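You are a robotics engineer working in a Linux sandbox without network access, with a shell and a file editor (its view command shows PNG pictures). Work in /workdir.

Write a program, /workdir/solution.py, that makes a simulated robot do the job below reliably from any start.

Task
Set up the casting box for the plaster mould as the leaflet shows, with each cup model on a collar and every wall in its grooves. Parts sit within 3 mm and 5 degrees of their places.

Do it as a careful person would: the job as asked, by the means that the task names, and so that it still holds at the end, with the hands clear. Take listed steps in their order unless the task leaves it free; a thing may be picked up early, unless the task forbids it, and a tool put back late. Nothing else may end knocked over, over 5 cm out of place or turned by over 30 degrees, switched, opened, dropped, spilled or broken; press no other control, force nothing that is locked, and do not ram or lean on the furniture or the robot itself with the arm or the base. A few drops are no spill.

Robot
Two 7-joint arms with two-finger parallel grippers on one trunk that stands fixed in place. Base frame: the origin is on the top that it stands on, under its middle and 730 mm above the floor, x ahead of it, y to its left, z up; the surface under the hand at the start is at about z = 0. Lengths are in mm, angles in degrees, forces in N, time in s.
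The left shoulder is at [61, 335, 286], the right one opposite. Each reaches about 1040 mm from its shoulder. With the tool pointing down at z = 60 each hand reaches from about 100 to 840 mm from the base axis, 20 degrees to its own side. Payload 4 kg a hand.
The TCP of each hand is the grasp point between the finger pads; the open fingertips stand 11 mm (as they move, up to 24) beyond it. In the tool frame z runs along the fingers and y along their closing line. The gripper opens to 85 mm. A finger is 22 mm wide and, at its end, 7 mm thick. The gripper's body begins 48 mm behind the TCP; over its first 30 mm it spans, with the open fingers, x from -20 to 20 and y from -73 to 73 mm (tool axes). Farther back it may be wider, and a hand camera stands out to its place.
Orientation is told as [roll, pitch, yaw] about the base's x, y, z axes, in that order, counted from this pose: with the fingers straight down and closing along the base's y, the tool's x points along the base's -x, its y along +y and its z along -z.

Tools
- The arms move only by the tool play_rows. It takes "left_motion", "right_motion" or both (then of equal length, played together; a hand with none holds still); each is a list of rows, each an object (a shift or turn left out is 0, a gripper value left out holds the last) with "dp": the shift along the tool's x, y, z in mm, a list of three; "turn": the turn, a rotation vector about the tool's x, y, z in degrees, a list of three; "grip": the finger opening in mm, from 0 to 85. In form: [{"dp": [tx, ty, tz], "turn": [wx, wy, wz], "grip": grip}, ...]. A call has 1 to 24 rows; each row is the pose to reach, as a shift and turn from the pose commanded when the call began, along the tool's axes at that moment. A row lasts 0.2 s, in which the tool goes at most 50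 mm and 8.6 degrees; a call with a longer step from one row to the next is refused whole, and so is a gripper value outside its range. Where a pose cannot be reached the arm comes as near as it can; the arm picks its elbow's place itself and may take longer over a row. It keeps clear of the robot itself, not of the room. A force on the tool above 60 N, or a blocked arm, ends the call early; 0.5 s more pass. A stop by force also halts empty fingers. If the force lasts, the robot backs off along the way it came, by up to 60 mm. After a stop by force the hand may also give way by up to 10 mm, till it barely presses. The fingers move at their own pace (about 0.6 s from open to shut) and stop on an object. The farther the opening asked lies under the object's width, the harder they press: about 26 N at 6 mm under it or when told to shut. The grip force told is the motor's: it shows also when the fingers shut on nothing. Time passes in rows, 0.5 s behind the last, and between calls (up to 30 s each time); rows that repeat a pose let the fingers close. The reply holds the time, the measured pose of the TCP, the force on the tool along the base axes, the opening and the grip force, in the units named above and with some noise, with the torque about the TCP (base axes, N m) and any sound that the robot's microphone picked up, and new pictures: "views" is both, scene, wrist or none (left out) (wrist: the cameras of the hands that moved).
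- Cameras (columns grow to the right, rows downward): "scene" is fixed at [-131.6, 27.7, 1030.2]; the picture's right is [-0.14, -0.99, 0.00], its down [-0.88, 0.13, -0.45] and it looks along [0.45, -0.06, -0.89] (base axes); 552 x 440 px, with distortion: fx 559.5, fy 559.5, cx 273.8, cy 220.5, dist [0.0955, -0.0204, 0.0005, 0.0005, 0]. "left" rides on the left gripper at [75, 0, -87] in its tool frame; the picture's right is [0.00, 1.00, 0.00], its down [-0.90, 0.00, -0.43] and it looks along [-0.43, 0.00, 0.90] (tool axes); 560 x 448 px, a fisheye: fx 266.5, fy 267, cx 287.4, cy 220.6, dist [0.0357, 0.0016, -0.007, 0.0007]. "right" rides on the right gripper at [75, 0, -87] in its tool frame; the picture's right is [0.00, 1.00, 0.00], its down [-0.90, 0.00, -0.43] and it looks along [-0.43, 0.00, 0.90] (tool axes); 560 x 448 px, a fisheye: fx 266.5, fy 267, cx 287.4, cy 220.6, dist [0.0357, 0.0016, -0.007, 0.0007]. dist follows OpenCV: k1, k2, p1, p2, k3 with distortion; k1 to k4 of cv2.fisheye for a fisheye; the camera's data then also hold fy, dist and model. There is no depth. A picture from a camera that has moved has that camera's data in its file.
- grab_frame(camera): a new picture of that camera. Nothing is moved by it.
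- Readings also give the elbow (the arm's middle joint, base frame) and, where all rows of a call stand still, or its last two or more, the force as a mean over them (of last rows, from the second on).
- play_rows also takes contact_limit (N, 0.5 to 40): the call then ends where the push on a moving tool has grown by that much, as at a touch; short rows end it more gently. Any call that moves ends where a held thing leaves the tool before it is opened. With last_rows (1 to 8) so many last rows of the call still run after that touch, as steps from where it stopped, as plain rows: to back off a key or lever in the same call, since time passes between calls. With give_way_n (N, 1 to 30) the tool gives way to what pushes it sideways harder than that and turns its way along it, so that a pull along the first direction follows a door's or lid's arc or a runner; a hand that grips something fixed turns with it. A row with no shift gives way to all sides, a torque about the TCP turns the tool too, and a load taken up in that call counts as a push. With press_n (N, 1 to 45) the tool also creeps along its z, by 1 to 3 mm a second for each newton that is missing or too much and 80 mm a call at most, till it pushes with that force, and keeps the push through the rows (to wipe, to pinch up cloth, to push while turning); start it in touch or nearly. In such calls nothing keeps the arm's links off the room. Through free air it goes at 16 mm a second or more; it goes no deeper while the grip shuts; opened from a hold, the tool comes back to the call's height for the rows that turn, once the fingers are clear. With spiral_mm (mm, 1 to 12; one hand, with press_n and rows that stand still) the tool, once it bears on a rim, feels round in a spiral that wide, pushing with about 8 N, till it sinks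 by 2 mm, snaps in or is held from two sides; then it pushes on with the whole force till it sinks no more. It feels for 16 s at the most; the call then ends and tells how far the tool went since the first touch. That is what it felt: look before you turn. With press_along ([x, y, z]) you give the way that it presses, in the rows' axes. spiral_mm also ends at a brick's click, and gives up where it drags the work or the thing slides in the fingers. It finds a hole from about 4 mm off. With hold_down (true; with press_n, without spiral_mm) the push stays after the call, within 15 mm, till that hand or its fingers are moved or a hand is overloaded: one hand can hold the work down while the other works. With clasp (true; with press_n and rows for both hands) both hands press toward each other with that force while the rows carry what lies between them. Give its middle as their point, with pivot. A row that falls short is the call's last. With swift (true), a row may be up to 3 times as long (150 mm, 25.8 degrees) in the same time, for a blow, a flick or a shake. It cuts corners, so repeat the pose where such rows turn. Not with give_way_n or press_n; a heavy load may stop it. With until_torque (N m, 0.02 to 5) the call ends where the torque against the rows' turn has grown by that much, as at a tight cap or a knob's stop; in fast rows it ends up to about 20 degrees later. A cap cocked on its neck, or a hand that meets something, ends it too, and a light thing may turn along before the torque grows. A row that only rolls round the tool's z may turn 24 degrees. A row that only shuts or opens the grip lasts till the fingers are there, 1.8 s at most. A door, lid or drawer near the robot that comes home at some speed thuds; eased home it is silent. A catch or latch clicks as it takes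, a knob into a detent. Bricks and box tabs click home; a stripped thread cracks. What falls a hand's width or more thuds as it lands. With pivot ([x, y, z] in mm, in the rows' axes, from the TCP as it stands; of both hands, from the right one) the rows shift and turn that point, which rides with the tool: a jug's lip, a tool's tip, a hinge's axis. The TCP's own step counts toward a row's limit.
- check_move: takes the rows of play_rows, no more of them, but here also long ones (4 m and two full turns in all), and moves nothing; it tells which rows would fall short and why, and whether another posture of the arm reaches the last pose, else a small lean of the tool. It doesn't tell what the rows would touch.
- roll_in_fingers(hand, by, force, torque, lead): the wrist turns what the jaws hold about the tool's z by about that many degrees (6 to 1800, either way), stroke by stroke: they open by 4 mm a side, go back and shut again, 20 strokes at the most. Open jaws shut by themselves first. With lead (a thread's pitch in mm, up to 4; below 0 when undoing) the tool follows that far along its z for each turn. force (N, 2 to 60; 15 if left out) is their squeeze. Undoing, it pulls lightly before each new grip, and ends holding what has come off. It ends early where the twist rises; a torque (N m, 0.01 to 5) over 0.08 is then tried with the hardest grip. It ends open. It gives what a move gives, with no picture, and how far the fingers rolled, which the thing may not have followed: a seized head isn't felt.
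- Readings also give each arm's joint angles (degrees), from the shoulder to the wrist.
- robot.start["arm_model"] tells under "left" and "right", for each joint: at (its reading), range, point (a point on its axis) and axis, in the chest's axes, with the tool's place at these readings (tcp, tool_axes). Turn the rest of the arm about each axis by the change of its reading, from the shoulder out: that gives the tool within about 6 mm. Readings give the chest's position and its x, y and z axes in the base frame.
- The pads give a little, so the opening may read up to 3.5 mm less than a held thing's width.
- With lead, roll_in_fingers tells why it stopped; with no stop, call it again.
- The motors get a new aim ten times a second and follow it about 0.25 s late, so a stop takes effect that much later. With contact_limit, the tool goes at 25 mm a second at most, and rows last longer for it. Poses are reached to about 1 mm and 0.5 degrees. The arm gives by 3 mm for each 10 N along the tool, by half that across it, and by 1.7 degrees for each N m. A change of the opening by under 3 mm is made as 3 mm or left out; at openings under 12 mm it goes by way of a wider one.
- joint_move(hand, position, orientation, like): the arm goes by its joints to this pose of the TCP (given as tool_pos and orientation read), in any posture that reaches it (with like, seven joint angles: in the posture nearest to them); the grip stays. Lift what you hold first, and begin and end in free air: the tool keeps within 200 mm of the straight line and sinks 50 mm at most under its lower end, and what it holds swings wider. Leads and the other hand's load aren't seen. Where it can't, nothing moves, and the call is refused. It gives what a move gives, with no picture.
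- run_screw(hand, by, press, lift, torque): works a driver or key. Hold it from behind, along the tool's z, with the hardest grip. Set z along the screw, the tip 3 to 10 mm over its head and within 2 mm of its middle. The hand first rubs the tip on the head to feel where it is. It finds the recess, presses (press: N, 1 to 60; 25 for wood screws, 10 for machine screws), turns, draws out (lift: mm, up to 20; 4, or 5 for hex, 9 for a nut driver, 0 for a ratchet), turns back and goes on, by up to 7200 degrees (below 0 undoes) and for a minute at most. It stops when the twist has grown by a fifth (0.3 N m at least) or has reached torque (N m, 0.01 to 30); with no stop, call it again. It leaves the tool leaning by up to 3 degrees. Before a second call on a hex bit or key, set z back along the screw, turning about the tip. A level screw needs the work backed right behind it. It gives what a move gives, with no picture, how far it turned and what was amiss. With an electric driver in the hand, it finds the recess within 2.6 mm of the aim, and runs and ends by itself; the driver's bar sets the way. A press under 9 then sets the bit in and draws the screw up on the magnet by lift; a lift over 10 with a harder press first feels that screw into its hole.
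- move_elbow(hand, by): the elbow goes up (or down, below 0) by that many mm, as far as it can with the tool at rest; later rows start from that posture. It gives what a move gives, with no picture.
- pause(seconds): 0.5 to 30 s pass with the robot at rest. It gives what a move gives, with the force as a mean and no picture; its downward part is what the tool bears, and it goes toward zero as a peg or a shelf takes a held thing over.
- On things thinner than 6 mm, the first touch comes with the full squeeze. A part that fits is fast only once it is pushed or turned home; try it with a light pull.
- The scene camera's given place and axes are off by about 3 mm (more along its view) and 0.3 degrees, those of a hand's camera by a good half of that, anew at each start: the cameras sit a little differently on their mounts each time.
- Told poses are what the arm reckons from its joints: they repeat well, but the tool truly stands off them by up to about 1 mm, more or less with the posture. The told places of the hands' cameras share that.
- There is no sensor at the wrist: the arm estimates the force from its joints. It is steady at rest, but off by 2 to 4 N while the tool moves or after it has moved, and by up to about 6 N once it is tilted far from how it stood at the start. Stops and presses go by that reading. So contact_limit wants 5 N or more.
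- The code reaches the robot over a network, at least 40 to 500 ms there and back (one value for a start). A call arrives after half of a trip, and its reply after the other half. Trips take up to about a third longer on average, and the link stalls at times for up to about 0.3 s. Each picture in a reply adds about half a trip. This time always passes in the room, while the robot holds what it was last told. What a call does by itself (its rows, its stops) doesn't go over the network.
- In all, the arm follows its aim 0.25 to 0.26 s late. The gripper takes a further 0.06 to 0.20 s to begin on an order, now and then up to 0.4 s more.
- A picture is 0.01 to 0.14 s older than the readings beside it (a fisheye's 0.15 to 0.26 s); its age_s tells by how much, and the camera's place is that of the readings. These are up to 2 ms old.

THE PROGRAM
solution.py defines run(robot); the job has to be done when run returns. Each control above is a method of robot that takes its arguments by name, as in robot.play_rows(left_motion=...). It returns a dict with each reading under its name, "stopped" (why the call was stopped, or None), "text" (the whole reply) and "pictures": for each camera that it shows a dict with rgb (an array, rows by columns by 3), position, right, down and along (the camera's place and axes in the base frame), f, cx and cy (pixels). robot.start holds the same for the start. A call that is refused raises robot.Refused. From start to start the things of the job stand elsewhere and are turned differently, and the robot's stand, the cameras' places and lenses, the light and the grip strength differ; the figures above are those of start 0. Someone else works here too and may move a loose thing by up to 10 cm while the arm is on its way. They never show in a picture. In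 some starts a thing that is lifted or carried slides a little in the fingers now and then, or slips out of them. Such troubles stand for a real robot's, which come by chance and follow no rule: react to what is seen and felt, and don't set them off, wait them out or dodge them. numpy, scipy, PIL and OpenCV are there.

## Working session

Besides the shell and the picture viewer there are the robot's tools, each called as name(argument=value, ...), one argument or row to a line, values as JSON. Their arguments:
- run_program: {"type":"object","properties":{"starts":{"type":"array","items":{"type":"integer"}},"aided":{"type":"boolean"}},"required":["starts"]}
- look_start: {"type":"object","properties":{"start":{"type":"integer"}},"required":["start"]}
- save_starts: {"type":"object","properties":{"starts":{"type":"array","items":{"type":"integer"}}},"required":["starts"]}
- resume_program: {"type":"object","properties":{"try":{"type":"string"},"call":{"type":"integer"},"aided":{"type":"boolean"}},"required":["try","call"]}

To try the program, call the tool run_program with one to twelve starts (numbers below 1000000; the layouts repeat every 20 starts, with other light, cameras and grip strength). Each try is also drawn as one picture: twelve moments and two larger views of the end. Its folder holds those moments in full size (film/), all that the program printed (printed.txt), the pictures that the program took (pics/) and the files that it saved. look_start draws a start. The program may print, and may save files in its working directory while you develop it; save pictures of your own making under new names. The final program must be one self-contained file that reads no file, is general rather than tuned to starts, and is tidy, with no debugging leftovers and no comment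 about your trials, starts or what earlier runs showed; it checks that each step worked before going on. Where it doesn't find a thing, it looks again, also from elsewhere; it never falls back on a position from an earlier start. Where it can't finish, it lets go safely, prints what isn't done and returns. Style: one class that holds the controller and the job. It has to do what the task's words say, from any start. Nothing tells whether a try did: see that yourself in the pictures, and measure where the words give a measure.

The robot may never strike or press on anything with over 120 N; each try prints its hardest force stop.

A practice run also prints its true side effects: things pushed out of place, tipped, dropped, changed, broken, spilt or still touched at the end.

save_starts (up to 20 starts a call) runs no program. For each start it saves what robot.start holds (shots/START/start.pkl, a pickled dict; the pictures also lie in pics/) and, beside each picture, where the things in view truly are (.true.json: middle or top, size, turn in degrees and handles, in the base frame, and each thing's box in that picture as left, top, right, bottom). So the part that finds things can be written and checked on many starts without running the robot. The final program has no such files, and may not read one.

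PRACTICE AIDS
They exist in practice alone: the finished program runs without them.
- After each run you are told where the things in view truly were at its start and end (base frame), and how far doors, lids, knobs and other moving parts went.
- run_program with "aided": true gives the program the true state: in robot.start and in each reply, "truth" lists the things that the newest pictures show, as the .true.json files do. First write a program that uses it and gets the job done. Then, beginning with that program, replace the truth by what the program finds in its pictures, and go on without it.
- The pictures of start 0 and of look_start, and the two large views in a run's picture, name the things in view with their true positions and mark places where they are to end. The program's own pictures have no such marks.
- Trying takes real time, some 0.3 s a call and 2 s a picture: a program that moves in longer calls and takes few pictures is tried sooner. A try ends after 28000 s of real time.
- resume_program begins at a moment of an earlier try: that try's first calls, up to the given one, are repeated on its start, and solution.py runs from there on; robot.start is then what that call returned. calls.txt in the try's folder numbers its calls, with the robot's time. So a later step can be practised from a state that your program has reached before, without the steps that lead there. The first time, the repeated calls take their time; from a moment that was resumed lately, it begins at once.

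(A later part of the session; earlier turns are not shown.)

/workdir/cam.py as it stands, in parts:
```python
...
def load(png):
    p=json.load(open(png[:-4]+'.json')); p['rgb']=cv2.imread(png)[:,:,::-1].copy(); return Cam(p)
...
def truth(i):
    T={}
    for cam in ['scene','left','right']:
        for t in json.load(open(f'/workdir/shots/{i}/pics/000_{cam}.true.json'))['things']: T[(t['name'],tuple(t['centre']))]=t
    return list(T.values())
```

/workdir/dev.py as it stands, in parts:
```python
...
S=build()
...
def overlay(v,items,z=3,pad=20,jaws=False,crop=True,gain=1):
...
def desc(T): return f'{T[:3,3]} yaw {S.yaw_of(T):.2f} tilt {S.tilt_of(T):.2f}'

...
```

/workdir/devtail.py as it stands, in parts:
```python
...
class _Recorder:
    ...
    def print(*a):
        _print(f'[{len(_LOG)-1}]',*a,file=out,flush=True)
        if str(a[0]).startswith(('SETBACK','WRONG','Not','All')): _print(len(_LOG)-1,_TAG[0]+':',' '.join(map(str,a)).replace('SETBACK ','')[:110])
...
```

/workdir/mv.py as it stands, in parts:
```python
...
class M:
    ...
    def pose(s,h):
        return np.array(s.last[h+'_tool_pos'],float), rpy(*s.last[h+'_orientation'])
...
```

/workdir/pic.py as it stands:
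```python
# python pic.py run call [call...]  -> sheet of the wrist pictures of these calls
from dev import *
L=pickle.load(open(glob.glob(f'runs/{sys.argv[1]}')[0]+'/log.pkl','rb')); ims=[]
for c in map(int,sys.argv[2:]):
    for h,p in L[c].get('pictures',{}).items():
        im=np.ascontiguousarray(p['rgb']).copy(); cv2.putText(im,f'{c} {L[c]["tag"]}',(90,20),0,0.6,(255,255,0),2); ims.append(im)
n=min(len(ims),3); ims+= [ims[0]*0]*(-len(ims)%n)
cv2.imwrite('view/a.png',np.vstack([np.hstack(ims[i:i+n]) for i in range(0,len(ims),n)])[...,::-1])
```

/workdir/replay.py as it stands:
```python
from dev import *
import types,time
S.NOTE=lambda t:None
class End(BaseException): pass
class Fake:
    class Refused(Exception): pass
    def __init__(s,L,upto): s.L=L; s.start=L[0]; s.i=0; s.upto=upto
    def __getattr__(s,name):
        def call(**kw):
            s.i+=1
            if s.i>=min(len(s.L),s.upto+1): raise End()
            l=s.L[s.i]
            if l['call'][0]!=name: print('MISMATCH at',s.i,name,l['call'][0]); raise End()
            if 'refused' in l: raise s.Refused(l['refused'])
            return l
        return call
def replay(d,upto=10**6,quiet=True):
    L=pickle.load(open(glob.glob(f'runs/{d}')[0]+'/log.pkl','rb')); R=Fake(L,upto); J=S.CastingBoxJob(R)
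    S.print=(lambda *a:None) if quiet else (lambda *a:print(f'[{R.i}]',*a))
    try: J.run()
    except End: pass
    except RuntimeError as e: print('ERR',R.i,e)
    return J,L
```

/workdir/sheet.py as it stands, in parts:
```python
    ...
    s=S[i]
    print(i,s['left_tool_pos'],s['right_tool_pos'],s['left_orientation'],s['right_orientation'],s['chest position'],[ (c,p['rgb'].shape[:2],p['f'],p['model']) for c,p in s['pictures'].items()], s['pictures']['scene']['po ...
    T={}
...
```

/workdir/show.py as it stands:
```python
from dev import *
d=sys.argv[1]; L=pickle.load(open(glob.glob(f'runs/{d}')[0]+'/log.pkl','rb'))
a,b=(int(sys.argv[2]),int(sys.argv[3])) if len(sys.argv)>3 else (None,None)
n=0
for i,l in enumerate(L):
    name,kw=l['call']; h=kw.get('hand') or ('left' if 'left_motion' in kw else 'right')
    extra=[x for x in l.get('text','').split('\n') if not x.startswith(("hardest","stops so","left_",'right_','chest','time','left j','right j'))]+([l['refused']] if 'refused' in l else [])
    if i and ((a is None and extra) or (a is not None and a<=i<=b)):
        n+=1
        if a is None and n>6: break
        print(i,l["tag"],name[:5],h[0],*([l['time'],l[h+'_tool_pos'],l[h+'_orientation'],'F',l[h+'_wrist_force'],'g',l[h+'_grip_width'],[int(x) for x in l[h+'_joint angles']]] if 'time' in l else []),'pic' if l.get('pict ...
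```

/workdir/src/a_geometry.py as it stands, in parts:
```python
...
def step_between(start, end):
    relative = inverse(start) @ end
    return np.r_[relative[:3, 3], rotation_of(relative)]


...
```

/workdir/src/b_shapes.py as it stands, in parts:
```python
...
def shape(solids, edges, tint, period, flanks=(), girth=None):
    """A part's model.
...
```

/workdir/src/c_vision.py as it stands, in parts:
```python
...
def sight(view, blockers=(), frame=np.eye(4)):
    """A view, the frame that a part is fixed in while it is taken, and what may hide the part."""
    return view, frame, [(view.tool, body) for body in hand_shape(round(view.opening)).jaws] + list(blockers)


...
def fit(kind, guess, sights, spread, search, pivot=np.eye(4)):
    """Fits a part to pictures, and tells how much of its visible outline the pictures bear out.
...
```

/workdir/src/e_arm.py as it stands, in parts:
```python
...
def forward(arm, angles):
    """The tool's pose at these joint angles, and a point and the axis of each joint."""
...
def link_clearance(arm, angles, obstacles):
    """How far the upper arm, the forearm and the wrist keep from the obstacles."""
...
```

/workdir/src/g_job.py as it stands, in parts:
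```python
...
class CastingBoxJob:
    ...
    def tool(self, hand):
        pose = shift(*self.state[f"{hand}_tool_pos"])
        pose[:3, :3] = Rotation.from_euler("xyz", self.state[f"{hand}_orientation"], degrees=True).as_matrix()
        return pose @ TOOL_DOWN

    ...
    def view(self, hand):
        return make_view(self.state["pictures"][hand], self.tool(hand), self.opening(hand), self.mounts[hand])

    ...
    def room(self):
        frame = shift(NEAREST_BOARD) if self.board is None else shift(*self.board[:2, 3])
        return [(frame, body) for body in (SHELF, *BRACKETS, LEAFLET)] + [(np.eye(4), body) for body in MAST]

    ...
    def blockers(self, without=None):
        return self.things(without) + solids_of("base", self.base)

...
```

```bash
cd /workdir; cat runs/015_start31/log.txt | cut -c1-170 | head -150
```

```text
[25]    stains -0.32158352782328925 -0.37280716560781
[25] board [359.76  14.6   -0.24] 89.89119043733174 base [340.42  11.31  10.24] -90.06194543996739
[25]    found long wall [376.02 304.52  23.9 ] 1
[25]    found long wall [436.57 304.58  24.  ] 1
[25]    found short wall [254.83 304.98  23.59] 0
[25]    found short wall [315.42 304.93  23.57] 0
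[25]    found collar [ 183.03 -273.86    4.08] 13
[25]    found collar [ 243.17 -176.14   10.53] 0
[25]    found red cup [ 279.93 -291.32   11.71] 0
[25]    found tie bar [465.16 124.92  11.52] 0
[25]    found tie bar [463.33 -53.14  11.89] 0
[25]    found post [ 433.56 -262.78   12.26] 0
[25]    found post [ 349.25 -262.56   11.24] 0
[25]    found post [ 433.69 -181.1    11.55] 0
[25]    found grey cup [ 375.   -352.79   12.01] 0
[25] collar right [ 243.17 -176.14   10.53] lean -15 cost 32 85.0
[28]    part [ 0.94 -0.96  1.21  0.03 -0.    0.  ] 0.8 136
[30]    part [ 0.3  -0.58  0.07  0.03 -0.01  0.  ] 0.76 136
[31]    grip [ 0.56 -0.92  0.1   0.09  0.08  0.07] 55.9
[35]    held [ 0.19  0.01 -0.51 -0.01  0.05 -0.  ] 0.74 109
[35]    base [-1.52 -0.18  0.79  0.21  0.78  0.07] 0.87 303
[38]    lower [ 0.62 -0.07 32.03 -0.01 -0.05  0.07] [ 0.39 -0.02  0.34 -0.13 -0.11 -0.01] True [-0.1, -1.0, 5.5]
[41]    base [-0.37  0.22  0.28 -0.09  0.06 -0.01] 0.88 406
[41]    seat collar [-0.15  0.39  0.31 -0.15 -0.02 60.  ] 0.95 82
[41] collar right [ 183.03 -273.86    4.08] lean -45 cost 55 150.3
[45]    part [-1.07  3.16  1.12  3.21  0.18 -0.14] 0.87 138
[47]    part [-0.36 -0.08  0.99  0.11 -0.31 -0.14] 0.86 137
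[48]    grip [-0.13 -0.06  1.03  0.44 -0.24  0.06] 55.9
[53]    held [ 0.73 -0.41 -3.97 -0.01  0.1   0.  ] 0.37 118
[53]    base [ 1.1   0.42  0.52  0.42 -0.62 -0.11] 0.83 357
[56]    lower [-0.06 -0.5  32.12 -0.14 -0.05  0.07] [-0.02 -0.32  6.16  0.3   0.11  0.02] False [0.7, -0.9, -0.6]
[57]    lower [-0.02 -0.32  6.16  0.3   0.11  0.02] [-0.05 -0.6   6.08  0.57  0.37  0.17] False [0.8, -0.9, -0.8]
[58]    held [ 0.23 -0.48  0.12 -0.    0.28 -0.  ] 0.39 89
[60]    held [-0.05 -0.22 -3.85 -0.01  0.04  0.  ] 0.36 118
[60]    base [-0.25 -0.18 -0.13 -0.08  0.12 -0.01] 0.83 359
[63]    lower [ 0.04 -0.4  32.01  0.28 -0.06  0.12] [-0.24 -0.33  6.61  0.32  0.    0.09] False [1.3, -2.1, 1.4]
[64]    lower [-0.24 -0.33  6.61  0.32  0.    0.09] [-0.23 -0.57  6.44  0.67  0.21  0.14] False [0.9, -2.2, 1.4]
[65]    held [ 0.6  -0.51 -0.1  -0.01  0.67  0.  ] 0.39 85
[67]    held [ 0.16 -0.22 -3.81 -0.01  0.14 -0.  ] 0.36 118
[67]    base [-0.19  0.01  0.01  0.02 -0.05  0.11] 0.83 359
[70]    lower [-0.46 -1.48 31.9   0.68  0.16  0.03] [-0.96 -1.37  6.12  1.    0.3   0.11] False [0.4, -0.7, 0.0]
[71]    lower [-0.96 -1.37  6.12  1.    0.3   0.11] [-1.34 -1.73  5.73  2.07  0.73  0.14] False [0.7, 0.4, 0.0]
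[72]    held [ 0.45 -0.58 -1.55  0.01  0.17  0.  ] 0.43 92
[74]    held [-0.15 -0.17 -3.83 -0.01 -0.02  0.  ] 0.39 118
[74]    base [ 0.02  0.26  0.1   0.11 -0.04  0.02] 0.82 362
[77]    lower [-1.14 -3.18 32.49  1.46  0.47  0.15] [-1.13 -3.08 31.99  1.46  0.47  0.15] False [0.9, -0.8, -0.4]
[78]    held [-0.74 -0.05 -4.72 -0.01 -0.41  0.  ] 0.36 121
[79] SETBACK the collar doesn't go home
[93]    found post [ 348.85 -175.62   11.83] 0
[93] collar right [ 184.17 -272.51    6.03] lean -35 cost 53 267.0
[96]    part [-0.59  4.2  -0.45 -0.31  1.4   0.  ] 0.84 138
[98]    part [ 0.4   0.31  0.36  0.16 -0.03  0.01] 0.85 136
[99]    grip [-0.37  0.73  0.4  -0.05  0.22 -0.1 ] 55.9
[103]    held [-0.15  0.03  0.21 -0.09 -0.02  0.  ] 0.78 113
[103]    base [-1.   -0.71 -0.03 -0.62  0.73 -0.15] 0.87 215
[106]    lower [-0.54  0.03 32.19  0.08  0.06  0.08] [0.1  0.33 0.6  0.34 0.1  0.05] True [-0.3, -2.3, 3.2]
[109]    base [-0.38  0.02 -0.08  0.01 -0.07  0.02] 0.88 297
[109]    seat collar [ -0.04   0.21   0.11   0.02   0.02 -45.  ] 0.97 74
[113]    base [ 3.37 -0.49  0.01  0.13 -0.99  0.08] 0.88 429
[115]    base [-3.31 -0.57  0.03 -0.1   0.96  0.08] 0.88 429
[115]    seat collar [-0.06  0.62  0.08 -0.08  0.15 60.  ] 0.95 170
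[115]    seat collar [ -0.47   0.45   0.21   0.05  -0.12 -45.  ] 0.94 173
[115] grey cup right [ 375.   -352.79   12.01] lean 0 cost 19 332.2
[118]    part [ 0.45 -3.09  0.12 -0.03  0.    0.  ] 0.74 110
[120]    part [-0.44  0.08  0.32  0.01  0.02  0.  ] 0.71 110
[121]    grip [ 0.03 -0.16  0.67 -0.15 -0.02 -0.1 ] 47.6
[125]    held [-0.2   0.02 -0.36 -0.    0.23 -0.  ] 0.73 77
[125]    base [ 0.69 -0.13  0.46  0.65 -0.06 -0.03] 0.88 177
[128]    lower [-0.23 -0.18 17.87 -0.06 -0.16 -0.21] [-0.71  0.35  0.76 -0.01 -0.07 -0.21] True [3.7, -2.8, 4.4]
[131]    base [-0.47  0.25 -0.14 -0.42  0.06  0.02] 0.86 284
[131]    seat grey cup [ -0.09  -0.1    0.29  -0.07   0.05 -60.  ] 0.73 80
[131] red cup right [ 280.03 -289.86   11.92] lean -35 cost 56 379.7
[136]    part [ 1.54 -3.69 -0.05 -0.02 -0.04 -0.  ] 0.88 132
[138]    part [-0.4  -0.09  0.29  0.03  0.02 -0.  ] 0.79 133
[139]    grip [-0.92 -0.23  0.24 -0.03  0.14 -0.09] 48.1
[145]    held [ 0.08 -0.04 -1.61 -0.    0.72 -0.  ] 0.8 104
[145]    base [ 1.61 -0.13 -0.98 -0.51 -0.39 -0.2 ] 0.74 290
[148]    lower [ 0.01 -0.16 17.6  -0.01  0.14  0.26] [-0.04 -0.07  0.2  -0.01  0.14  0.16] True [-1.5, -1.9, 3.1]
[151]    base [-0.05  0.31 -0.73  0.12 -0.17 -0.04] 0.75 335
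[151]    seat red cup [  0.15  -0.63   0.89  -0.29   0.05 -45.  ] 0.91 102
[156]    base [ 1.69  0.4   1.45  0.11 -0.42  0.15] 0.91 394
[158]    base [-3.94 -0.69 -0.11 -0.07  1.05  0.09] 0.9 394
[158]    seat collar [-0.14  0.44  0.08 -0.03  0.17 60.  ] 0.89 100
[158]    seat collar [ -0.4    0.33   0.26   0.16  -0.12 -45.  ] 0.88 125
[158]    seat red cup [ -0.38  -0.21   0.83   0.26   0.32 -45.  ] 0.78 177
[158]    seat grey cup [  0.11  -0.29   0.27   0.3    0.08 -60.  ] 0.73 146
[158] post right [ 432.07 -258.08   12.24] lean 0 cost 9 453.8
[161]    part [ -7.45  -1.63  -0.21  -0.08   0.   -90.57] 0.83 173
[161] SETBACK the post has moved
[167] post right [ 434.61 -264.54   10.34] lean 0 cost 9 482.7
[170]    part [ 0.62  0.84  0.22  0.03 -0.02 -0.45] 0.83 175
[172]    part [-0.29 -0.33  0.28  0.05 -0.06  0.05] 0.84 172
[173]    grip [ 0.14 -0.2   0.64  0.16 -0.13 -0.01] 26.0
[178]    held [ 0.07 -0.01  0.16  0.07  0.12 -0.01] 0.76 141
[178]    base [ 2.09 -1.44  0.55 -0.08 -0.32  0.08] 0.89 292
[181]    lower [ 0.49 -0.08 14.92 -0.08 -0.27  0.16] [-0.8  -0.13 -0.87 -0.08  0.13  0.06] True [2.0, -0.8, 0.0]
[184]    base [ 0.11  0.35  0.01 -0.24 -0.03 -0.15] 0.91 349
[184]    seat post [ 0.01 -0.46 -0.17  0.15  0.05  0.19] 0.79 150
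[184] post right [ 348.5  -263.74    9.58] lean 0 cost 9 524.1
[187]    part [-0.43  0.25  0.37  0.02  0.12 -0.18] 0.84 172
[189]    part [0.23 0.35 0.95 0.03 0.17 0.19] 0.84 167
[190]    grip [ 0.08  0.26  0.98 -0.1   0.3  -0.04] 26.0
[194]    held [-0.26 -0.05  0.05 -0.1   0.15  0.03] 0.89 138
[194]    base [ 1.18  1.91 -0.66  0.41 -0.46  0.06] 0.87 208
[197]    lower [ 0.32 -0.39 14.75 -0.21 -0.06 -0.02] [-0.1  -0.52 -0.85 -0.21 -0.06 -0.02] True [2.8, 1.3, 0.3]
[200]    base [ 0.2   0.47 -0.16  0.06 -0.17 -0.11] 0.9 271
[200]    seat post [-0.7  -0.22 -0.32 -0.06  0.09  0.23] 0.84 147
[200] post right [ 434.11 -178.61   11.07] lean 0 cost 9 565.0
[203]    part [ 0.96 -0.47  0.14  0.09 -0.02  0.26] 0.87 175
[205]    part [-0.4  -0.05 -0.01  0.07 -0.07 -0.45] 0.86 172
[206]    grip [-0.11 -0.05  0.1   0.15 -0.06 -0.29] 26.0
[210]    held [ 0.32 -0.03 -0.74  0.01  0.3  -0.01] 0.83 131
[210]    base [-1.76  0.69  1.29  0.42  0.46  0.06] 0.92 225
[213]    lower [ 0.09 -0.05 15.1   0.11 -0.    0.09] [-0.26 -0.25  7.3   0.11 -0.    0.09] False [1.4, -0.4, 0.7]
[214]    lower [-0.26 -0.25  7.3   0.11 -0.    0.09] [-0.36 -0.35  7.1   0.11 -0.    0.09] False [1.1, 0.0, -0.2]
[215]    held [-0.23  0.01  0.14  0.02  0.02 -0.01] 0.85 120
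[217]    held [ 0.24 -0.03 -0.27  0.01  0.18 -0.01] 0.84 129
[217]    base [ 0.35 -0.13 -0.42  0.05  0.08 -0.07] 0.93 240
[220]    lower [-0.31 -0.75 15.59  0.   -0.16  0.14] [-0.03  0.03 -1.12  0.   -0.16  0.14] True [3.0, 0.4, -2.0]
[223]    base [-0.34  0.37  0.08  0.04 -0.09  0.04] 0.92 264
[223]    seat post [ 0.15 -0.32 -0.28  0.03  0.18 -0.03] 0.9 150
[223] post right [ 348.92 -178.38   11.82] lean 0 cost 9 612.2
[226]    part [-0.44  0.02 -0.01 -0.01  0.07 -0.59] 0.83 172
[228]    part [ 0.55  0.29 -0.32 -0.01  0.09 -0.02] 0.79 167
[229]    grip [ 0.35  0.39 -0.23 -0.07  0.11 -0.1 ] 26.0
[233]    held [ 0.29 -0.04 -0.32  0.13  0.27 -0.02] 0.87 119
[233]    base [-0.09 -2.13 -1.42 -0.13  0.19  0.  ] 0.74 164
[236]    lower [-0.05  0.39 13.99  0.21  0.01  0.  ] [-0.87  0.06  0.68  0.11  0.11  0.  ] True [1.9, -1.9, 3.8]
[239]    base [-0.92 -0.03 -0.12 -0.2   0.24  0.02] 0.84 219
[239]    seat post [-0.4  -0.06  0.09 -0.3  -0.05 -0.24] 0.87 147
[241]    base [ 2.87  0.32  1.07 -0.14 -1.   -0.05] 0.94 220
[243]    base [-3.5  -0.49 -0.21 -0.13  1.13  0.1 ] 0.94 224
[243]    seat collar [-0.17  0.54 -0.01  0.03  0.21 60.  ] 0.86 99
[243]    seat collar [ -0.23   0.31   0.16   0.27  -0.2  -45.  ] 0.87 126
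[243]    seat red cup [ -0.41   0.01   0.56   0.54   0.4  -45.  ] 0.77 177
[243]    seat grey cup [  0.26  -0.23   0.07   0.4    0.04 -60.  ] 0.76 146
[243]    seat post [-0.59 -0.55 -0.76 -0.37  0.26  0.08] 0.8 340
[243]    seat post [-0.57 -0.63 -0.95 -0.11  0.3  -0.03] 0.81 341
[243]    seat post [-0.6  -0.83 -0.97 -0.18  0.16  0.05] 0.71 341
[243]    seat post [-0.43 -0.48 -0.63 -0.24 -0.02  0.42] 0.74 339
[243] long wall left [376.02 304.52  23.9 ] lean 0 cost 20 670.4
[247]    part [ 0.22  1.    0.35  0.94 -0.05  0.1 ] 0.9 182
[249]    part [-0.11  0.77  0.1   0.78  0.01 -0.11] 0.89 105
[250]    grip [-0.24  0.79  0.24  0.69 -0.09 -0.12] 6.0
[254]    base [ 2.29  2.39  0.67  0.21 -0.58 -0.05] 0.94 199
[254]    seat post [-0.59 -0.55 -0.76 -0.37  0.26  0.08] 0.0 0
[254]    seat post [-0.48 -0.84 -0.76 -0.24  0.21  0.21] 0.73 65
[257]    lower [-0.32 -0.02 90.14 -0.24 -0.13 -0.14] [-0.5   0.01  4.43 -0.14 -0.03 -0.04] False [0.1, 0.5, 0.2]
[258]    lower [-0.5   0.01  4.43 -0.14 -0.03 -0.04] [-0.5  -0.09  4.43 -0.14 -0.03 -0.04] False [0.8, 0.1, -1.1]
[262]    base [-0.13 -0.14 -0.44  0.19 -0.05 -0.06] 0.94 222
```

```bash
cd /workdir; cat runs/015_start31/log.txt | cut -c1-170 | tail -n +151; python pic.py 015_start31 45 47 53 58 103 317
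```

```text
[262]    seat long wall [   0.14    0.51    0.19    0.05   -0.08 -179.98] 0.97 110
[262] long wall left [436.57 304.58  24.  ] lean 0 cost 11 713.0
[265]    part [ 0.49  1.29 -0.04  1.    0.01  0.05] 0.91 184
[267]    part [-0.06  2.16  0.13  1.37  0.01 -0.21] 0.9 108
[268]    grip [-0.1   2.33  0.08  1.58 -0.04 -0.17] 6.0
[272]    base [-0.02 -0.86 -0.5  -0.01  0.12 -0.02] 0.96 127
[272]    seat post [-0.6  -0.83 -0.97 -0.18  0.16  0.05] 0.0 0
[272]    seat post [-0.56 -2.4  -0.77 -0.86 -0.09  1.2 ] 0.82 63
[275]    lower [ 0.2   0.09 89.96 -0.05  0.02 -0.15] [ 0.06  0.7   0.76 -0.05  0.02 -0.15] True [-0.6, 0.2, 3.8]
[278]    base [-0.09  0.67  0.52 -0.21 -0.08  0.12] 0.9 165
[278]    seat long wall [-0.31  0.43  0.11  0.02  0.02 -0.39] 0.97 112
[280]    base [ 0.55  0.1   0.13 -0.24 -0.03  0.05] 0.94 80
[282]    base [-0.41 -0.76  0.06 -0.11  0.23  0.  ] 0.93 94
[282]    seat collar [-0.38  0.63 -0.16  0.1   0.2  60.  ] 0.87 99
[282]    seat collar [ -0.39   0.31  -0.24   0.33  -0.27 -45.  ] 0.89 100
[282]    seat red cup [ -0.85  -0.08   0.14   0.82   0.34 -45.  ] 0.76 178
[282]    seat grey cup [  0.14  -0.42  -0.19   0.64  -0.03 -60.  ] 0.77 144
[282]    seat post [-1.13 -0.86 -1.21 -0.48  0.22 -0.48] 0.79 288
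[282]    seat post [-0.94 -0.12 -1.12 -0.02  0.19 -0.17] 0.81 286
[282]    seat post [-0.14 -0.19 -0.51 -0.22  0.02  0.24] 0.67 301
[282]    seat post [-0.75 -0.97 -0.78 -0.26  0.16  0.71] 0.69 288
[282]    seat long wall [   0.14    0.05   -0.64    0.12    0.26 -179.94] 0.83 197
[282]    seat long wall [-0.31  0.15  0.32  0.11  0.04 -0.44] 0.78 206
[282] short wall left [315.42 304.93  23.57] lean 0 cost 13 780.6
[285]    part [-0.25  0.28  0.22  0.17 -0.03  0.  ] 0.91 138
[287]    part [ 0.02  0.21  0.07 -0.02  0.01 -0.11] 0.92 104
[288]    grip [-0.07  0.24 -0.23  0.06 -0.1  -0.09] 6.0
[292]    base [ 0.42  0.25 -0.06  0.16  0.03 -0.08] 0.96 177
[292]    seat post [ 0.86  0.14 -0.14 -0.08 -0.66 -0.13] 0.94 145
[292]    seat post [-0.14 -0.19 -0.51 -0.22  0.02  0.24] 0.0 7
[295]    lower [ 0.03  0.24 89.4   0.12  0.16  0.17] [ 0.02 -0.04  0.79  0.12 -0.04  0.18] True [0.4, 2.4, 3.7]
[298]    base [ 0.02  0.25 -0.04  0.17 -0.09 -0.09] 0.95 182
[298]    seat short wall [-0.22 -0.07 -0.07  0.01  0.01 -0.1 ] 0.94 58
[298] short wall left [254.83 304.98  23.59] lean -25 cost 38 825.3
[301]    part [-0.5  -0.22  0.25 -0.18 -0.07  0.1 ] 0.87 133
[303]    part [-0.02 -0.25  0.17  0.05 -0.04 -0.08] 0.84 129
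[304]    grip [-0.39 -0.18  0.04 -0.07  0.22 -0.06] 6.0
[309]    base [-0.5  -0.21  0.2  -0.04 -0.12  0.07] 0.78 181
[309]    seat post [-0.58 -0.1  -0.85 -0.23 -0.02 -0.11] 0.74 150
[309]    seat post [-0.97 -0.55 -0.73 -0.15  0.14  0.09] 0.85 40
[312]    lower [-0.21 -0.1  90.04  0.22 -0.09  0.05] [ 0.    0.07  0.04  0.22 -0.09  0.15] True [0.3, -1.4, 5.8]
[315]    base [ 0.35  0.56 -0.42  0.42 -0.38 -0.1 ] 0.89 162
[315]    seat short wall [ 0.39  0.08 -0.05  0.04  0.    0.15] 0.94 57
[317]    base [ 0.28  0.03  0.09 -0.1   0.01  0.25] 0.92 48
[317] SETBACK the base is not where it was
[321] tie bar left [465.04 124.69  11.36] lean 15 cost 50 883.8
[324]    part [ 0.01  0.22 -0.07 -0.   -0.   -0.16] 0.89 178
[326]    part [-0.02 -0.99  0.1  -0.01  0.01  0.02] 0.9 162
[327]    grip [ 0.41 -1.09  0.    0.11 -0.23 -0.23] 16.1
[332]    held [ 0.2  -0.01 -1.8  -0.   -0.49 -0.01] 0.85 110
[332]    base [-0.3   0.41  0.08 -0.02  0.12  0.21] 0.9 107
[332]    seat post [ 0.86  0.14 -0.14 -0.08 -0.66 -0.13] 0.0 0
[332]    seat post [-0.14 -0.19 -0.51 -0.22  0.02  0.24] 0.0 9
[335]    lower [-0.42  0.19 17.75  0.18 -0.01 -0.06] [-0.77  0.47  0.11  0.18  0.49  0.04] True [-1.1, 1.4, 3.5]
[338]    base [-0.04 -0.1   0.46 -0.1  -0.07 -0.17] 0.71 102
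[338]    seat tie bar [  0.15  -0.31  -1.05  -0.15   0.   179.9 ] 0.9 122
[338] tie bar right [465.35 -55.57  11.32] lean -35 cost 127 934.4
[342]    part [ 1.34  1.02 -0.58 -0.    0.11  0.02] 0.79 192
[344]    part [ 1.72 -0.25  0.15  0.   -0.08 -0.01] 0.71 191
[346]    grip [ 0.04 -0.71  0.32 -0.23  0.01 -0.2 ] 16.1
[347] SETBACK the tie bar has slipped out of the fingers
[354]    found tie bar [462.31 -53.83  11.59] 0
[354] tie bar right [462.31 -53.83  11.59] lean 45 cost 143 991.4
[358]    part [-0.23 -0.7   0.43 -0.   -0.1   0.11] 0.85 190
[360]    part [-1.02 -0.42  0.08 -0.   -0.02 -0.02] 0.85 165
[361]    grip [-0.84 -0.29  0.57  0.03 -0.23  0.05] 16.1
[363] SETBACK the right hand finds no clear way
[376] tie bar right [462.05 -53.1   12.04] lean 45 cost 159 1057.8
[380]    part [-0.7  -1.36  0.16 -0.   -0.05  0.01] 0.88 190
[382]    part [-0.48  0.25  0.03 -0.   -0.01 -0.08] 0.85 165
[383]    grip [-0.59  0.42 -0.19 -0.24 -0.11  0.11] 16.1
[385] SETBACK the right hand finds no clear way
```

View /workdir/view/a.png

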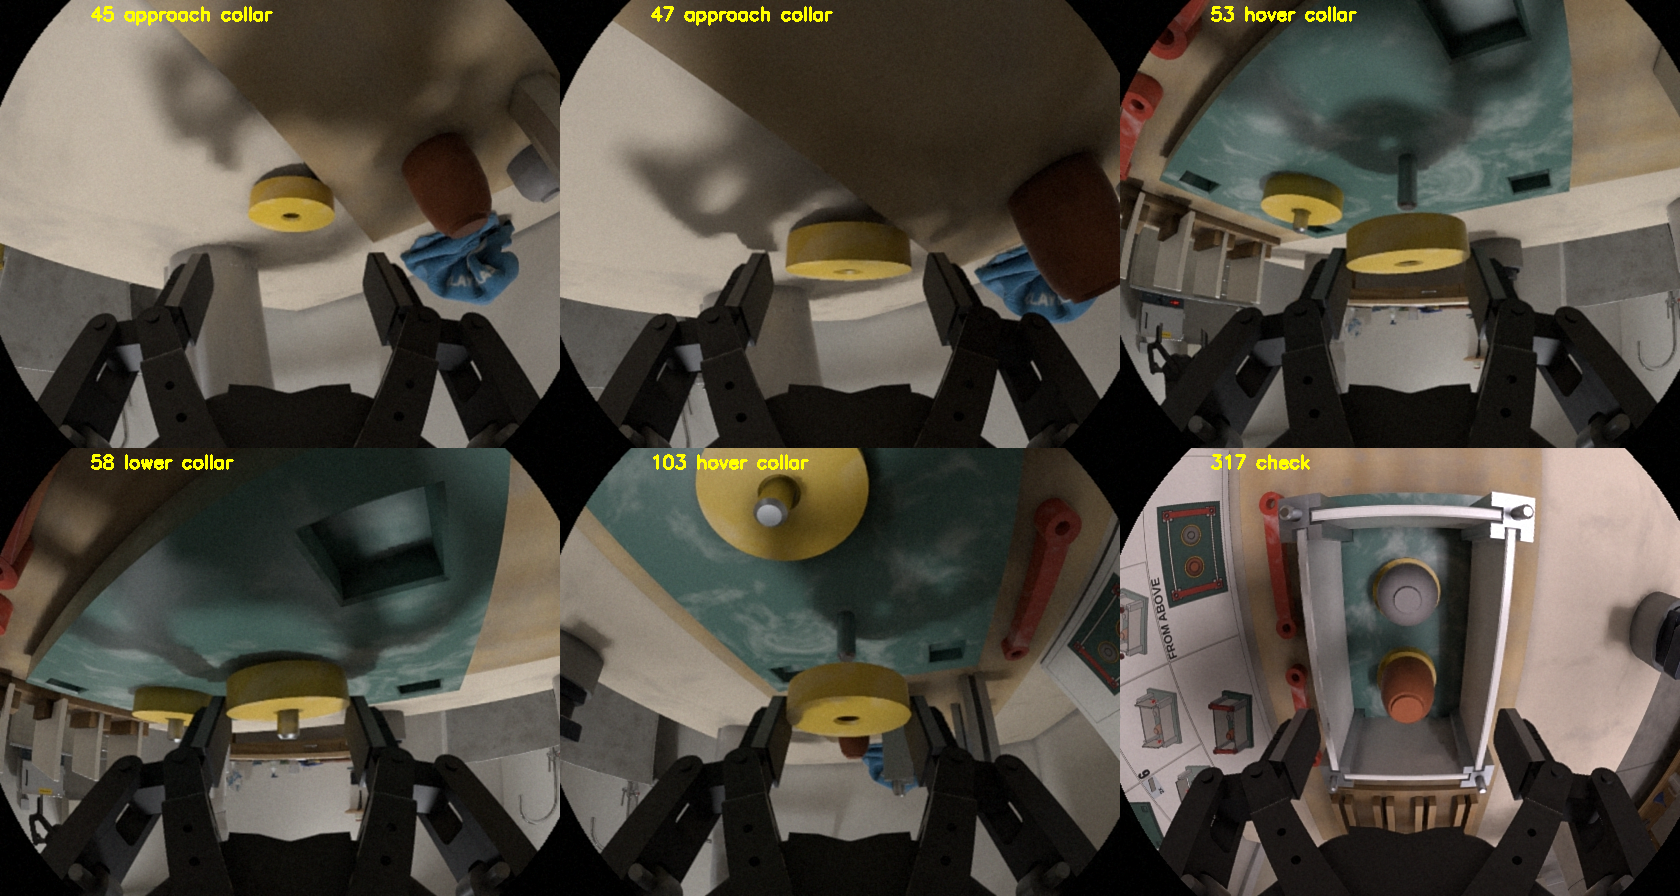

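```bash
cd /workdir; cat > t1.py <<'E'
from replay import *
J,L=replay('015_start31',53)
v=J.view('right'); h=J.held
v.rgb=L[53]['pictures']['right']['rgb']
for spread,search in [((1.5,0.5,4,0.1,0.5,0.1),(2,0,12,0,0,0)),((3,1,6,3,5,0.1),(6,0,12,0,0,0)),((3,1,6,3,5,0.1),(6,0,10,0,10,0)),((3,1,6,5,5,0.1),(6,0,10,8,10,0))]:
    f=S.fit(h.kind,h.grip,[S.sight(v,J.blockers(),v.tool)],spread,search,h.pads)
    print(S.step_between(h.grip@h.pads,f.pose@h.pads),f.support,f.count)
print(S.step_between(np.eye(4),v.tool@h.grip@h.pads), desc(v.tool@h.grip))
a=overlay(v,[('collar',v.tool@h.grip,[])],z=5,pad=30); b=overlay(v,[('collar',v.tool@f.pose,[])],z=5,pad=30)
H=max(a.shape[0],b.shape[0]); pad=lambda x:np.pad(x,((0,H-x.shape[0]),(0,0),(0,0)))
cv2.imwrite('view/a.png',np.hstack([pad(a),pad(b)])[...,::-1])
E
python t1.py; python show.py 015_start31 46 54
```

```text
[ 0.73 -0.41 -3.97 -0.01  0.1   0.  ] 0.3658203770021953 118
[ 1.18 -0.04 -4.11 -4.55  0.5  -0.  ] 0.8955749667190678 119
[ 1.3   0.09 -0.15 -2.16  8.85  0.01] 0.5382402924471621 115
[ 1.18 -0.04 -4.1  -4.56  0.5  -0.  ] 0.8955929543351967 119
[340.04 -28.86  87.99   0.06  -0.32 150.19] [340.04 -28.81  76.99] yaw 90.19 tilt 0.24
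46 approach collar play_ r 163.2 [192.7, -236.0, 72.8] [13.7, -37.1, -129.0] F [0.3, 0.5, -1.3] g 72.3 [56, 38, 0, 127, 13, 53, -11]  
47 approach collar play_ r 166.4 [182.6, -270.1, 30.4] [13.7, -37.1, -129.0] F [-1.0, 0.2, -2.1] g 72.3 [55, 44, 2, 133, 16, 40, -13] pic 
48 grip collar play_ r 168.1 [182.6, -269.8, 30.4] [13.8, -37.6, -129.1] F [-1.4, -0.6, -2.3] g 55.9 [55, 45, 2, 133, 16, 40, -13]  
49 grip collar play_ r 169.8 [182.6, -270.1, 55.8] [13.8, -37.5, -129.1] F [-0.8, -1.4, -2.3] g 55.9 [56, 40, 3, 133, 14, 45, -11]  
50 carry collar play_ r 172.2 [181.7, -270.2, 182.7] [13.7, -37.5, -129.1] F [0.0, -1.8, -0.8] g 55.9 [55, 18, 1, 128, 12, 71, -5]  
51 carry collar joint r 174.5 [264.6, -151.0, 179.2] [7.5, -36.0, -172.0] F [1.4, -1.5, -1.7] g 55.9 [34, 31, 2, 101, -7, 82, -18]  
52 carry collar joint r 176.8 [347.4, -32.8, 175.4] [-0.3, -44.6, 150.4] F [1.2, -1.8, 0.1] g 55.9 [21, 40, 0, 90, -33, 81, -36]  
53 hover collar play_ r 178.4 [347.0, -32.9, 100.8] [-0.3, -44.6, 150.4] F [0.2, -1.2, -0.6] g 55.9 [20, 48, 0, 92, -34, 73, -30] pic 
54 lower collar play_ r 180.0 [346.9, -32.6, 95.6] [-0.2, -43.9, 150.1] F [1.3, -0.4, -1.0] g 55.9 [21, 48, 0, 93, -34, 72, -30]  
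```

View /workdir/view/a.png

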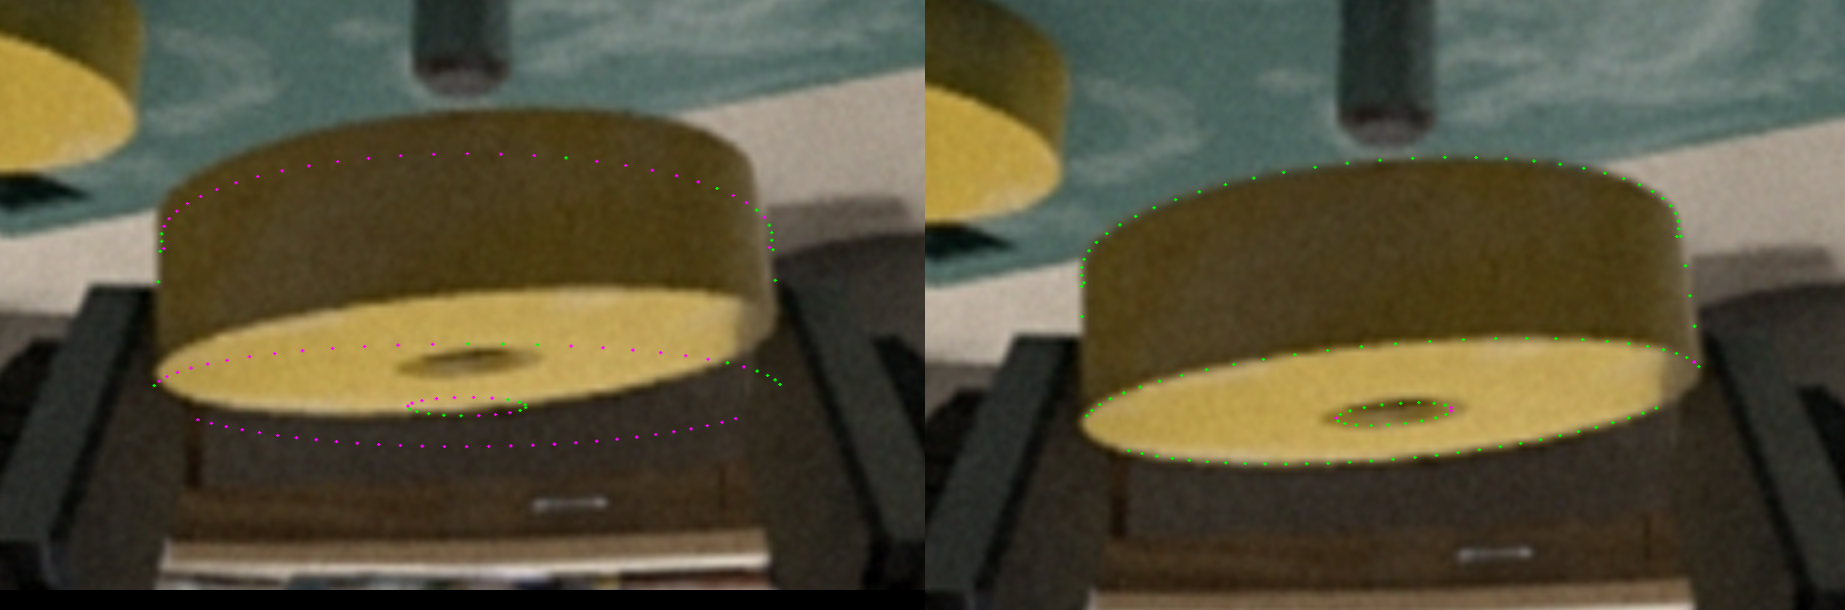

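```bash
cd /workdir; cat > t2.py <<'E'
from replay import *
L=pickle.load(open('runs/015_start35/log.pkl','rb'))
s=L[0]; print(s['right_tool_pos'],s['right_orientation'],s['right_joint angles'],s['right_elbow']); print(L[3]['call'])
J,L=replay('015_start35',2)
arm=J.arms['right']
for k in (0,3,4,8):
    a=np.array(L[k]['right_joint angles']); T,P,A=S.forward(arm,a); print(k,a,P[2:].round().tolist(),S.link_clearance(arm,a,J.room()))
print(arm.limits)
cv2.imwrite('view/a.png',np.hstack([cv2.resize(s['pictures']['scene']['rgb'],None,fx=1.5,fy=1.5)])[...,::-1])
E
python t2.py; ls runs/015_start35 runs/015_start35/film; python - <<'E'
from cam import truth
for t in truth(15): print(t['name'],t['centre'],t['size'])
E
```

```text
[634.6, -335.0, 180.8] [0.0, 0.0, 0.1] [-25.8, 54.6, -59.8, 67.3, 45.4, 81.1, 152.1] [362.2, -485.0, 534.0]
('joint_move', {'hand': 'right', 'position': [290.0, -520.0, 190.0], 'orientation': [0.0, 0.0, -99.99999999999999], 'like': [-39.805659037785134, 7.941639340169568, 0.0, 122.27144024087595, 0.004714918630649842, 49.784807915475504, 119.80132897319578]})
0 [-25.8  54.6 -59.8  67.3  45.4  81.1 152.1] [[209.0, -415.0, 408.0], [362.0, -486.0, 534.0], [543.0, -385.0, 506.0], [635.0, -335.0, 490.0], [635.0, -335.0, 322.0]] 7.936690815682709
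3 [-31.6  44.5 -34.6  89.7  27.   68.4 139.6] [[179.0, -417.0, 436.0], [306.0, -489.0, 588.0], [473.0, -447.0, 472.0], [558.0, -428.0, 411.0], [519.0, -431.0, 248.0]] -14.234876351750245
4 [-31.9  44.4 -34.9  89.5  26.3  69.9 140.1] [[179.0, -418.0, 436.0], [304.0, -490.0, 589.0], [473.0, -448.0, 473.0], [558.0, -430.0, 413.0], [515.0, -431.0, 251.0]] -15.06071860836505
8 [-32.8  44.1 -35.9  87.6  23.6  76.2 141.9] [[177.0, -419.0, 437.0], [300.0, -493.0, 591.0], [474.0, -453.0, 482.0], [562.0, -436.0, 426.0], [507.0, -431.0, 267.0]] -18.453261112785867
[[-175.  175.]
 [-126.  126.]
 [-175.  175.]
 [   2.  145.]
 [-175.  175.]
 [-117.  117.]
 [-175.  175.]]
runs/015_start35:
calls.txt
film
film.png
log.pkl
log.txt
pics
printed.txt
solution.py

runs/015_start35/film:
00_0s.png
01_0s.png
02_6s.png
03_6s.png
04_6s.png
05_12s.png
06_12s.png
07_19s.png
08_19s.png
09_19s.png
10_20s.png
11_20s.png
casting base [220.0, 72.0, 36.0] [250.0, 174.0, 48.0]
model collar [222.0, -122.0, 19.0] [56.0, 56.0, 14.0]
cup model [144.0, -326.0, 33.0] [48.0, 48.0, 51.0]
model collar [210.0, -220.0, 19.0] [56.0, 56.0, 14.0]
cup model [393.0, -322.0, 32.0] [48.0, 48.0, 40.0]
corner post [300.0, -130.0, 68.0] [26.0, 26.0, 111.0]
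corner post [300.0, -215.0, 68.0] [26.0, 26.0, 111.0]
corner post [385.0, -130.0, 68.0] [26.0, 26.0, 111.0]
corner post [385.0, -215.0, 68.0] [26.0, 26.0, 111.0]
long wall [385.0, 355.0, 66.0] [182.0, 6.0, 84.0]
long wall [325.0, 355.0, 66.0] [182.0, 6.0, 84.0]
short wall [265.0, 355.0, 66.0] [106.0, 6.0, 84.0]
short wall [205.0, 355.0, 66.0] [106.0, 6.0, 84.0]
tie bar [415.0, 175.0, 19.0] [147.0, 23.0, 13.0]
tie bar [415.0, -5.0, 19.0] [147.0, 23.0, 13.0]
wall holder [295.0, 355.0, 28.0] [120.0, 226.0, 32.0]
```

save_starts(
  starts=[115,135,155,175,195,109,129,149,169,189,102,122,114,134,116,136,103,106,120,105],
)

```text
shots/115: start.pkl, pics/000_scene.true.json, pics/000_right.true.json, pics/000_left.true.json
shots/135: start.pkl, pics/000_scene.true.json, pics/000_right.true.json, pics/000_left.true.json
shots/155: start.pkl, pics/000_scene.true.json, pics/000_right.true.json, pics/000_left.true.json
shots/175: start.pkl, pics/000_scene.true.json, pics/000_right.true.json, pics/000_left.true.json
shots/195: start.pkl, pics/000_scene.true.json, pics/000_right.true.json, pics/000_left.true.json
shots/109: start.pkl, pics/000_scene.true.json, pics/000_right.true.json, pics/000_left.true.json
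shots/129: start.pkl, pics/000_scene.true.json, pics/000_right.true.json, pics/000_left.true.json
shots/149: start.pkl, pics/000_scene.true.json, pics/000_right.true.json, pics/000_left.true.json
shots/169: start.pkl, pics/000_scene.true.json, pics/000_right.true.json, pics/000_left.true.json
shots/189: start.pkl, pics/000_scene.true.json, pics/000_right.true.json, pics/000_left.true.json
shots/102: start.pkl, pics/000_scene.true.json, pics/000_right.true.json, pics/000_left.true.json
shots/122: start.pkl, pics/000_scene.true.json, pics/000_right.true.json, pics/000_left.true.json
shots/114: start.pkl, pics/000_scene.true.json, pics/000_right.true.json, pics/000_left.true.json
shots/134: start.pkl, pics/000_scene.true.json, pics/000_right.true.json, pics/000_left.true.json
shots/116: start.pkl, pics/000_scene.true.json, pics/000_right.true.json, pics/000_left.true.json
shots/136: start.pkl, pics/000_scene.true.json, pics/000_right.true.json, pics/000_left.true.json
shots/103: start.pkl, pics/000_scene.true.json, pics/000_right.true.json, pics/000_left.true.json
shots/106: start.pkl, pics/000_scene.true.json, pics/000_right.true.json, pics/000_left.true.json
shots/120: start.pkl, pics/000_scene.true.json, pics/000_right.true.json, pics/000_left.true.json
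shots/105: start.pkl, pics/000_scene.true.json, pics/000_right.true.json, pics/000_left.true.json
```

```bash
cd /workdir; for r in 3 37 26 21; do echo == $r; grep -n -B3 -A1 -E "WRONG|SETBACK" runs/015_start$r/log.txt | cut -c1-150 | cut -d: -f2- | head -32; done
```

```text
== 3
27-[46]    part [ 0.68  1.26  0.11 -0.   -0.01  0.  ] 0.82 139
28-[48]    part [-0.37 -0.45 -0.05  0.01  0.01 -0.  ] 0.78 137
29-[49]    grip [ 0.45 -0.6  -0.04 -0.09 -0.16 -0.11] 56.0
[51] SETBACK the collar has slipped out of the fingers
31-[56]    found collar [ 237.54 -381.77   11.62] 0
32-[56] collar right [ 237.54 -381.77   11.62] lean -15 cost 73 181.2
33-[59]    part [ 0.47 -0.11  0.37 -0.   -0.    0.  ] 0.94 39
34-[61]    part
[61] SETBACK the collar is not where it was
36-[68] collar right [ 237.3  -381.98   11.55] lean -35 cost 85 219.8
--
184-[274]    seat long wall [-0.36  1.43 -1.29  0.01 -0.48 -0.4 ] 0.93 188
185-[274]    seat short wall [-0.03  0.26 -0.37 -0.06  0.33 -0.01] 0.96 120
186-[274]    seat short wall [ 1.07  1.17 -0.88  0.02  0.31  0.5 ] 0.88 78
[274] WRONG post
188-[274] tie bar left [413.76  17.    11.15] lean 0 cost 18 714.8
== 37
138-[211]    seat post [ 0.02 -0.39 -0.68 -0.11 -0.    0.08] 0.77 279
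139-[211]    seat long wall [-0.05 -1.51 -2.1   0.02  0.44 -0.13] 0.82 190
140-[211]    seat long wall [-0.07  1.   -3.16 -0.11  0.36 -0.25] 0.94 196
[211] WRONG long wall
142-[211] short wall left [316.25 291.82  23.66] lean 0 cost 12 539.8
--
161-[245]    base [-0.24  1.96 -0.39  0.48 -0.65 -0.16] 0.87 163
162-[245]    seat short wall [ 0.53 -0.07  0.43  0.07  0.01 -0.36] 0.97 57
163-[247]    base [-0.65  0.05  0.04 -0.01  0.    0.09] 0.9 48
[247] SETBACK the base is not where it was
165-[251] tie bar left [465.87 111.61  11.36] lean 0 cost 18 639.6
--
185-[285]    base [ 0.12 -0.41 -0.05  0.05  0.11  0.01] 0.9 67
186-[285]    seat tie bar [  0.77   0.75  -1.12   0.14  -0.04 179.8 ] 0.92 122
187-[287]    base [0. 0. 0. 0. 0. 0.] 0.0 6
[287] SETBACK the base is not where it was
== 26
161-[247]    lower [-2.08  1.28 82.04  0.3   1.31 -0.13] [-2.65  0.97 80.84  0.38  2.31 -0.39] False [3.3, 1.7, 2.8]
162-[248]    lower [-2.65  0.97 80.84  0.38  2.31 -0.39] [-5.46  2.49 78.87  0.61  4.81 -0.37] False [1.6, 1.3, 2.4]
163-[251]    base [ 0.18 -0.74  0.08 -0.03  0.05  0.11] 0.96 51
[251] SETBACK the base is not where it was
165-[263] short wall left [204.09 355.8   25.01] lean -35 cost 81 674.5
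166-[267]    part [ 1.95 -0.83  0.03 -0.27  0.03 -0.08] 0.88 131
167-[269]    part [-2.41  0.16 -0.4   0.15 -0.11  0.06] 0.89 128
168-[271]    grip [-0.04 -0.35 -0.36  0.13 -0.1   0.15] 5.9
[273] SETBACK the short wall has slipped out of the fingers
170-[278]    found short wall [202.73 366.62  24.36] 3
== 21
155-[233]    part [-0.84 -0.52  0.1  -0.47 -0.03 -0.46] 0.92 134
156-[235]    part [-0.11  0.27  0.25  0.04 -0.04 -0.11] 0.91 132
157-[236]    grip [ 0.14 -0.42  0.29 -0.16 -0.21 -0.08] 6.0
[238] SETBACK the short wall has slipped out of the fingers
159-[243]    found short wall [254.57 254.76  23.44] 0
```

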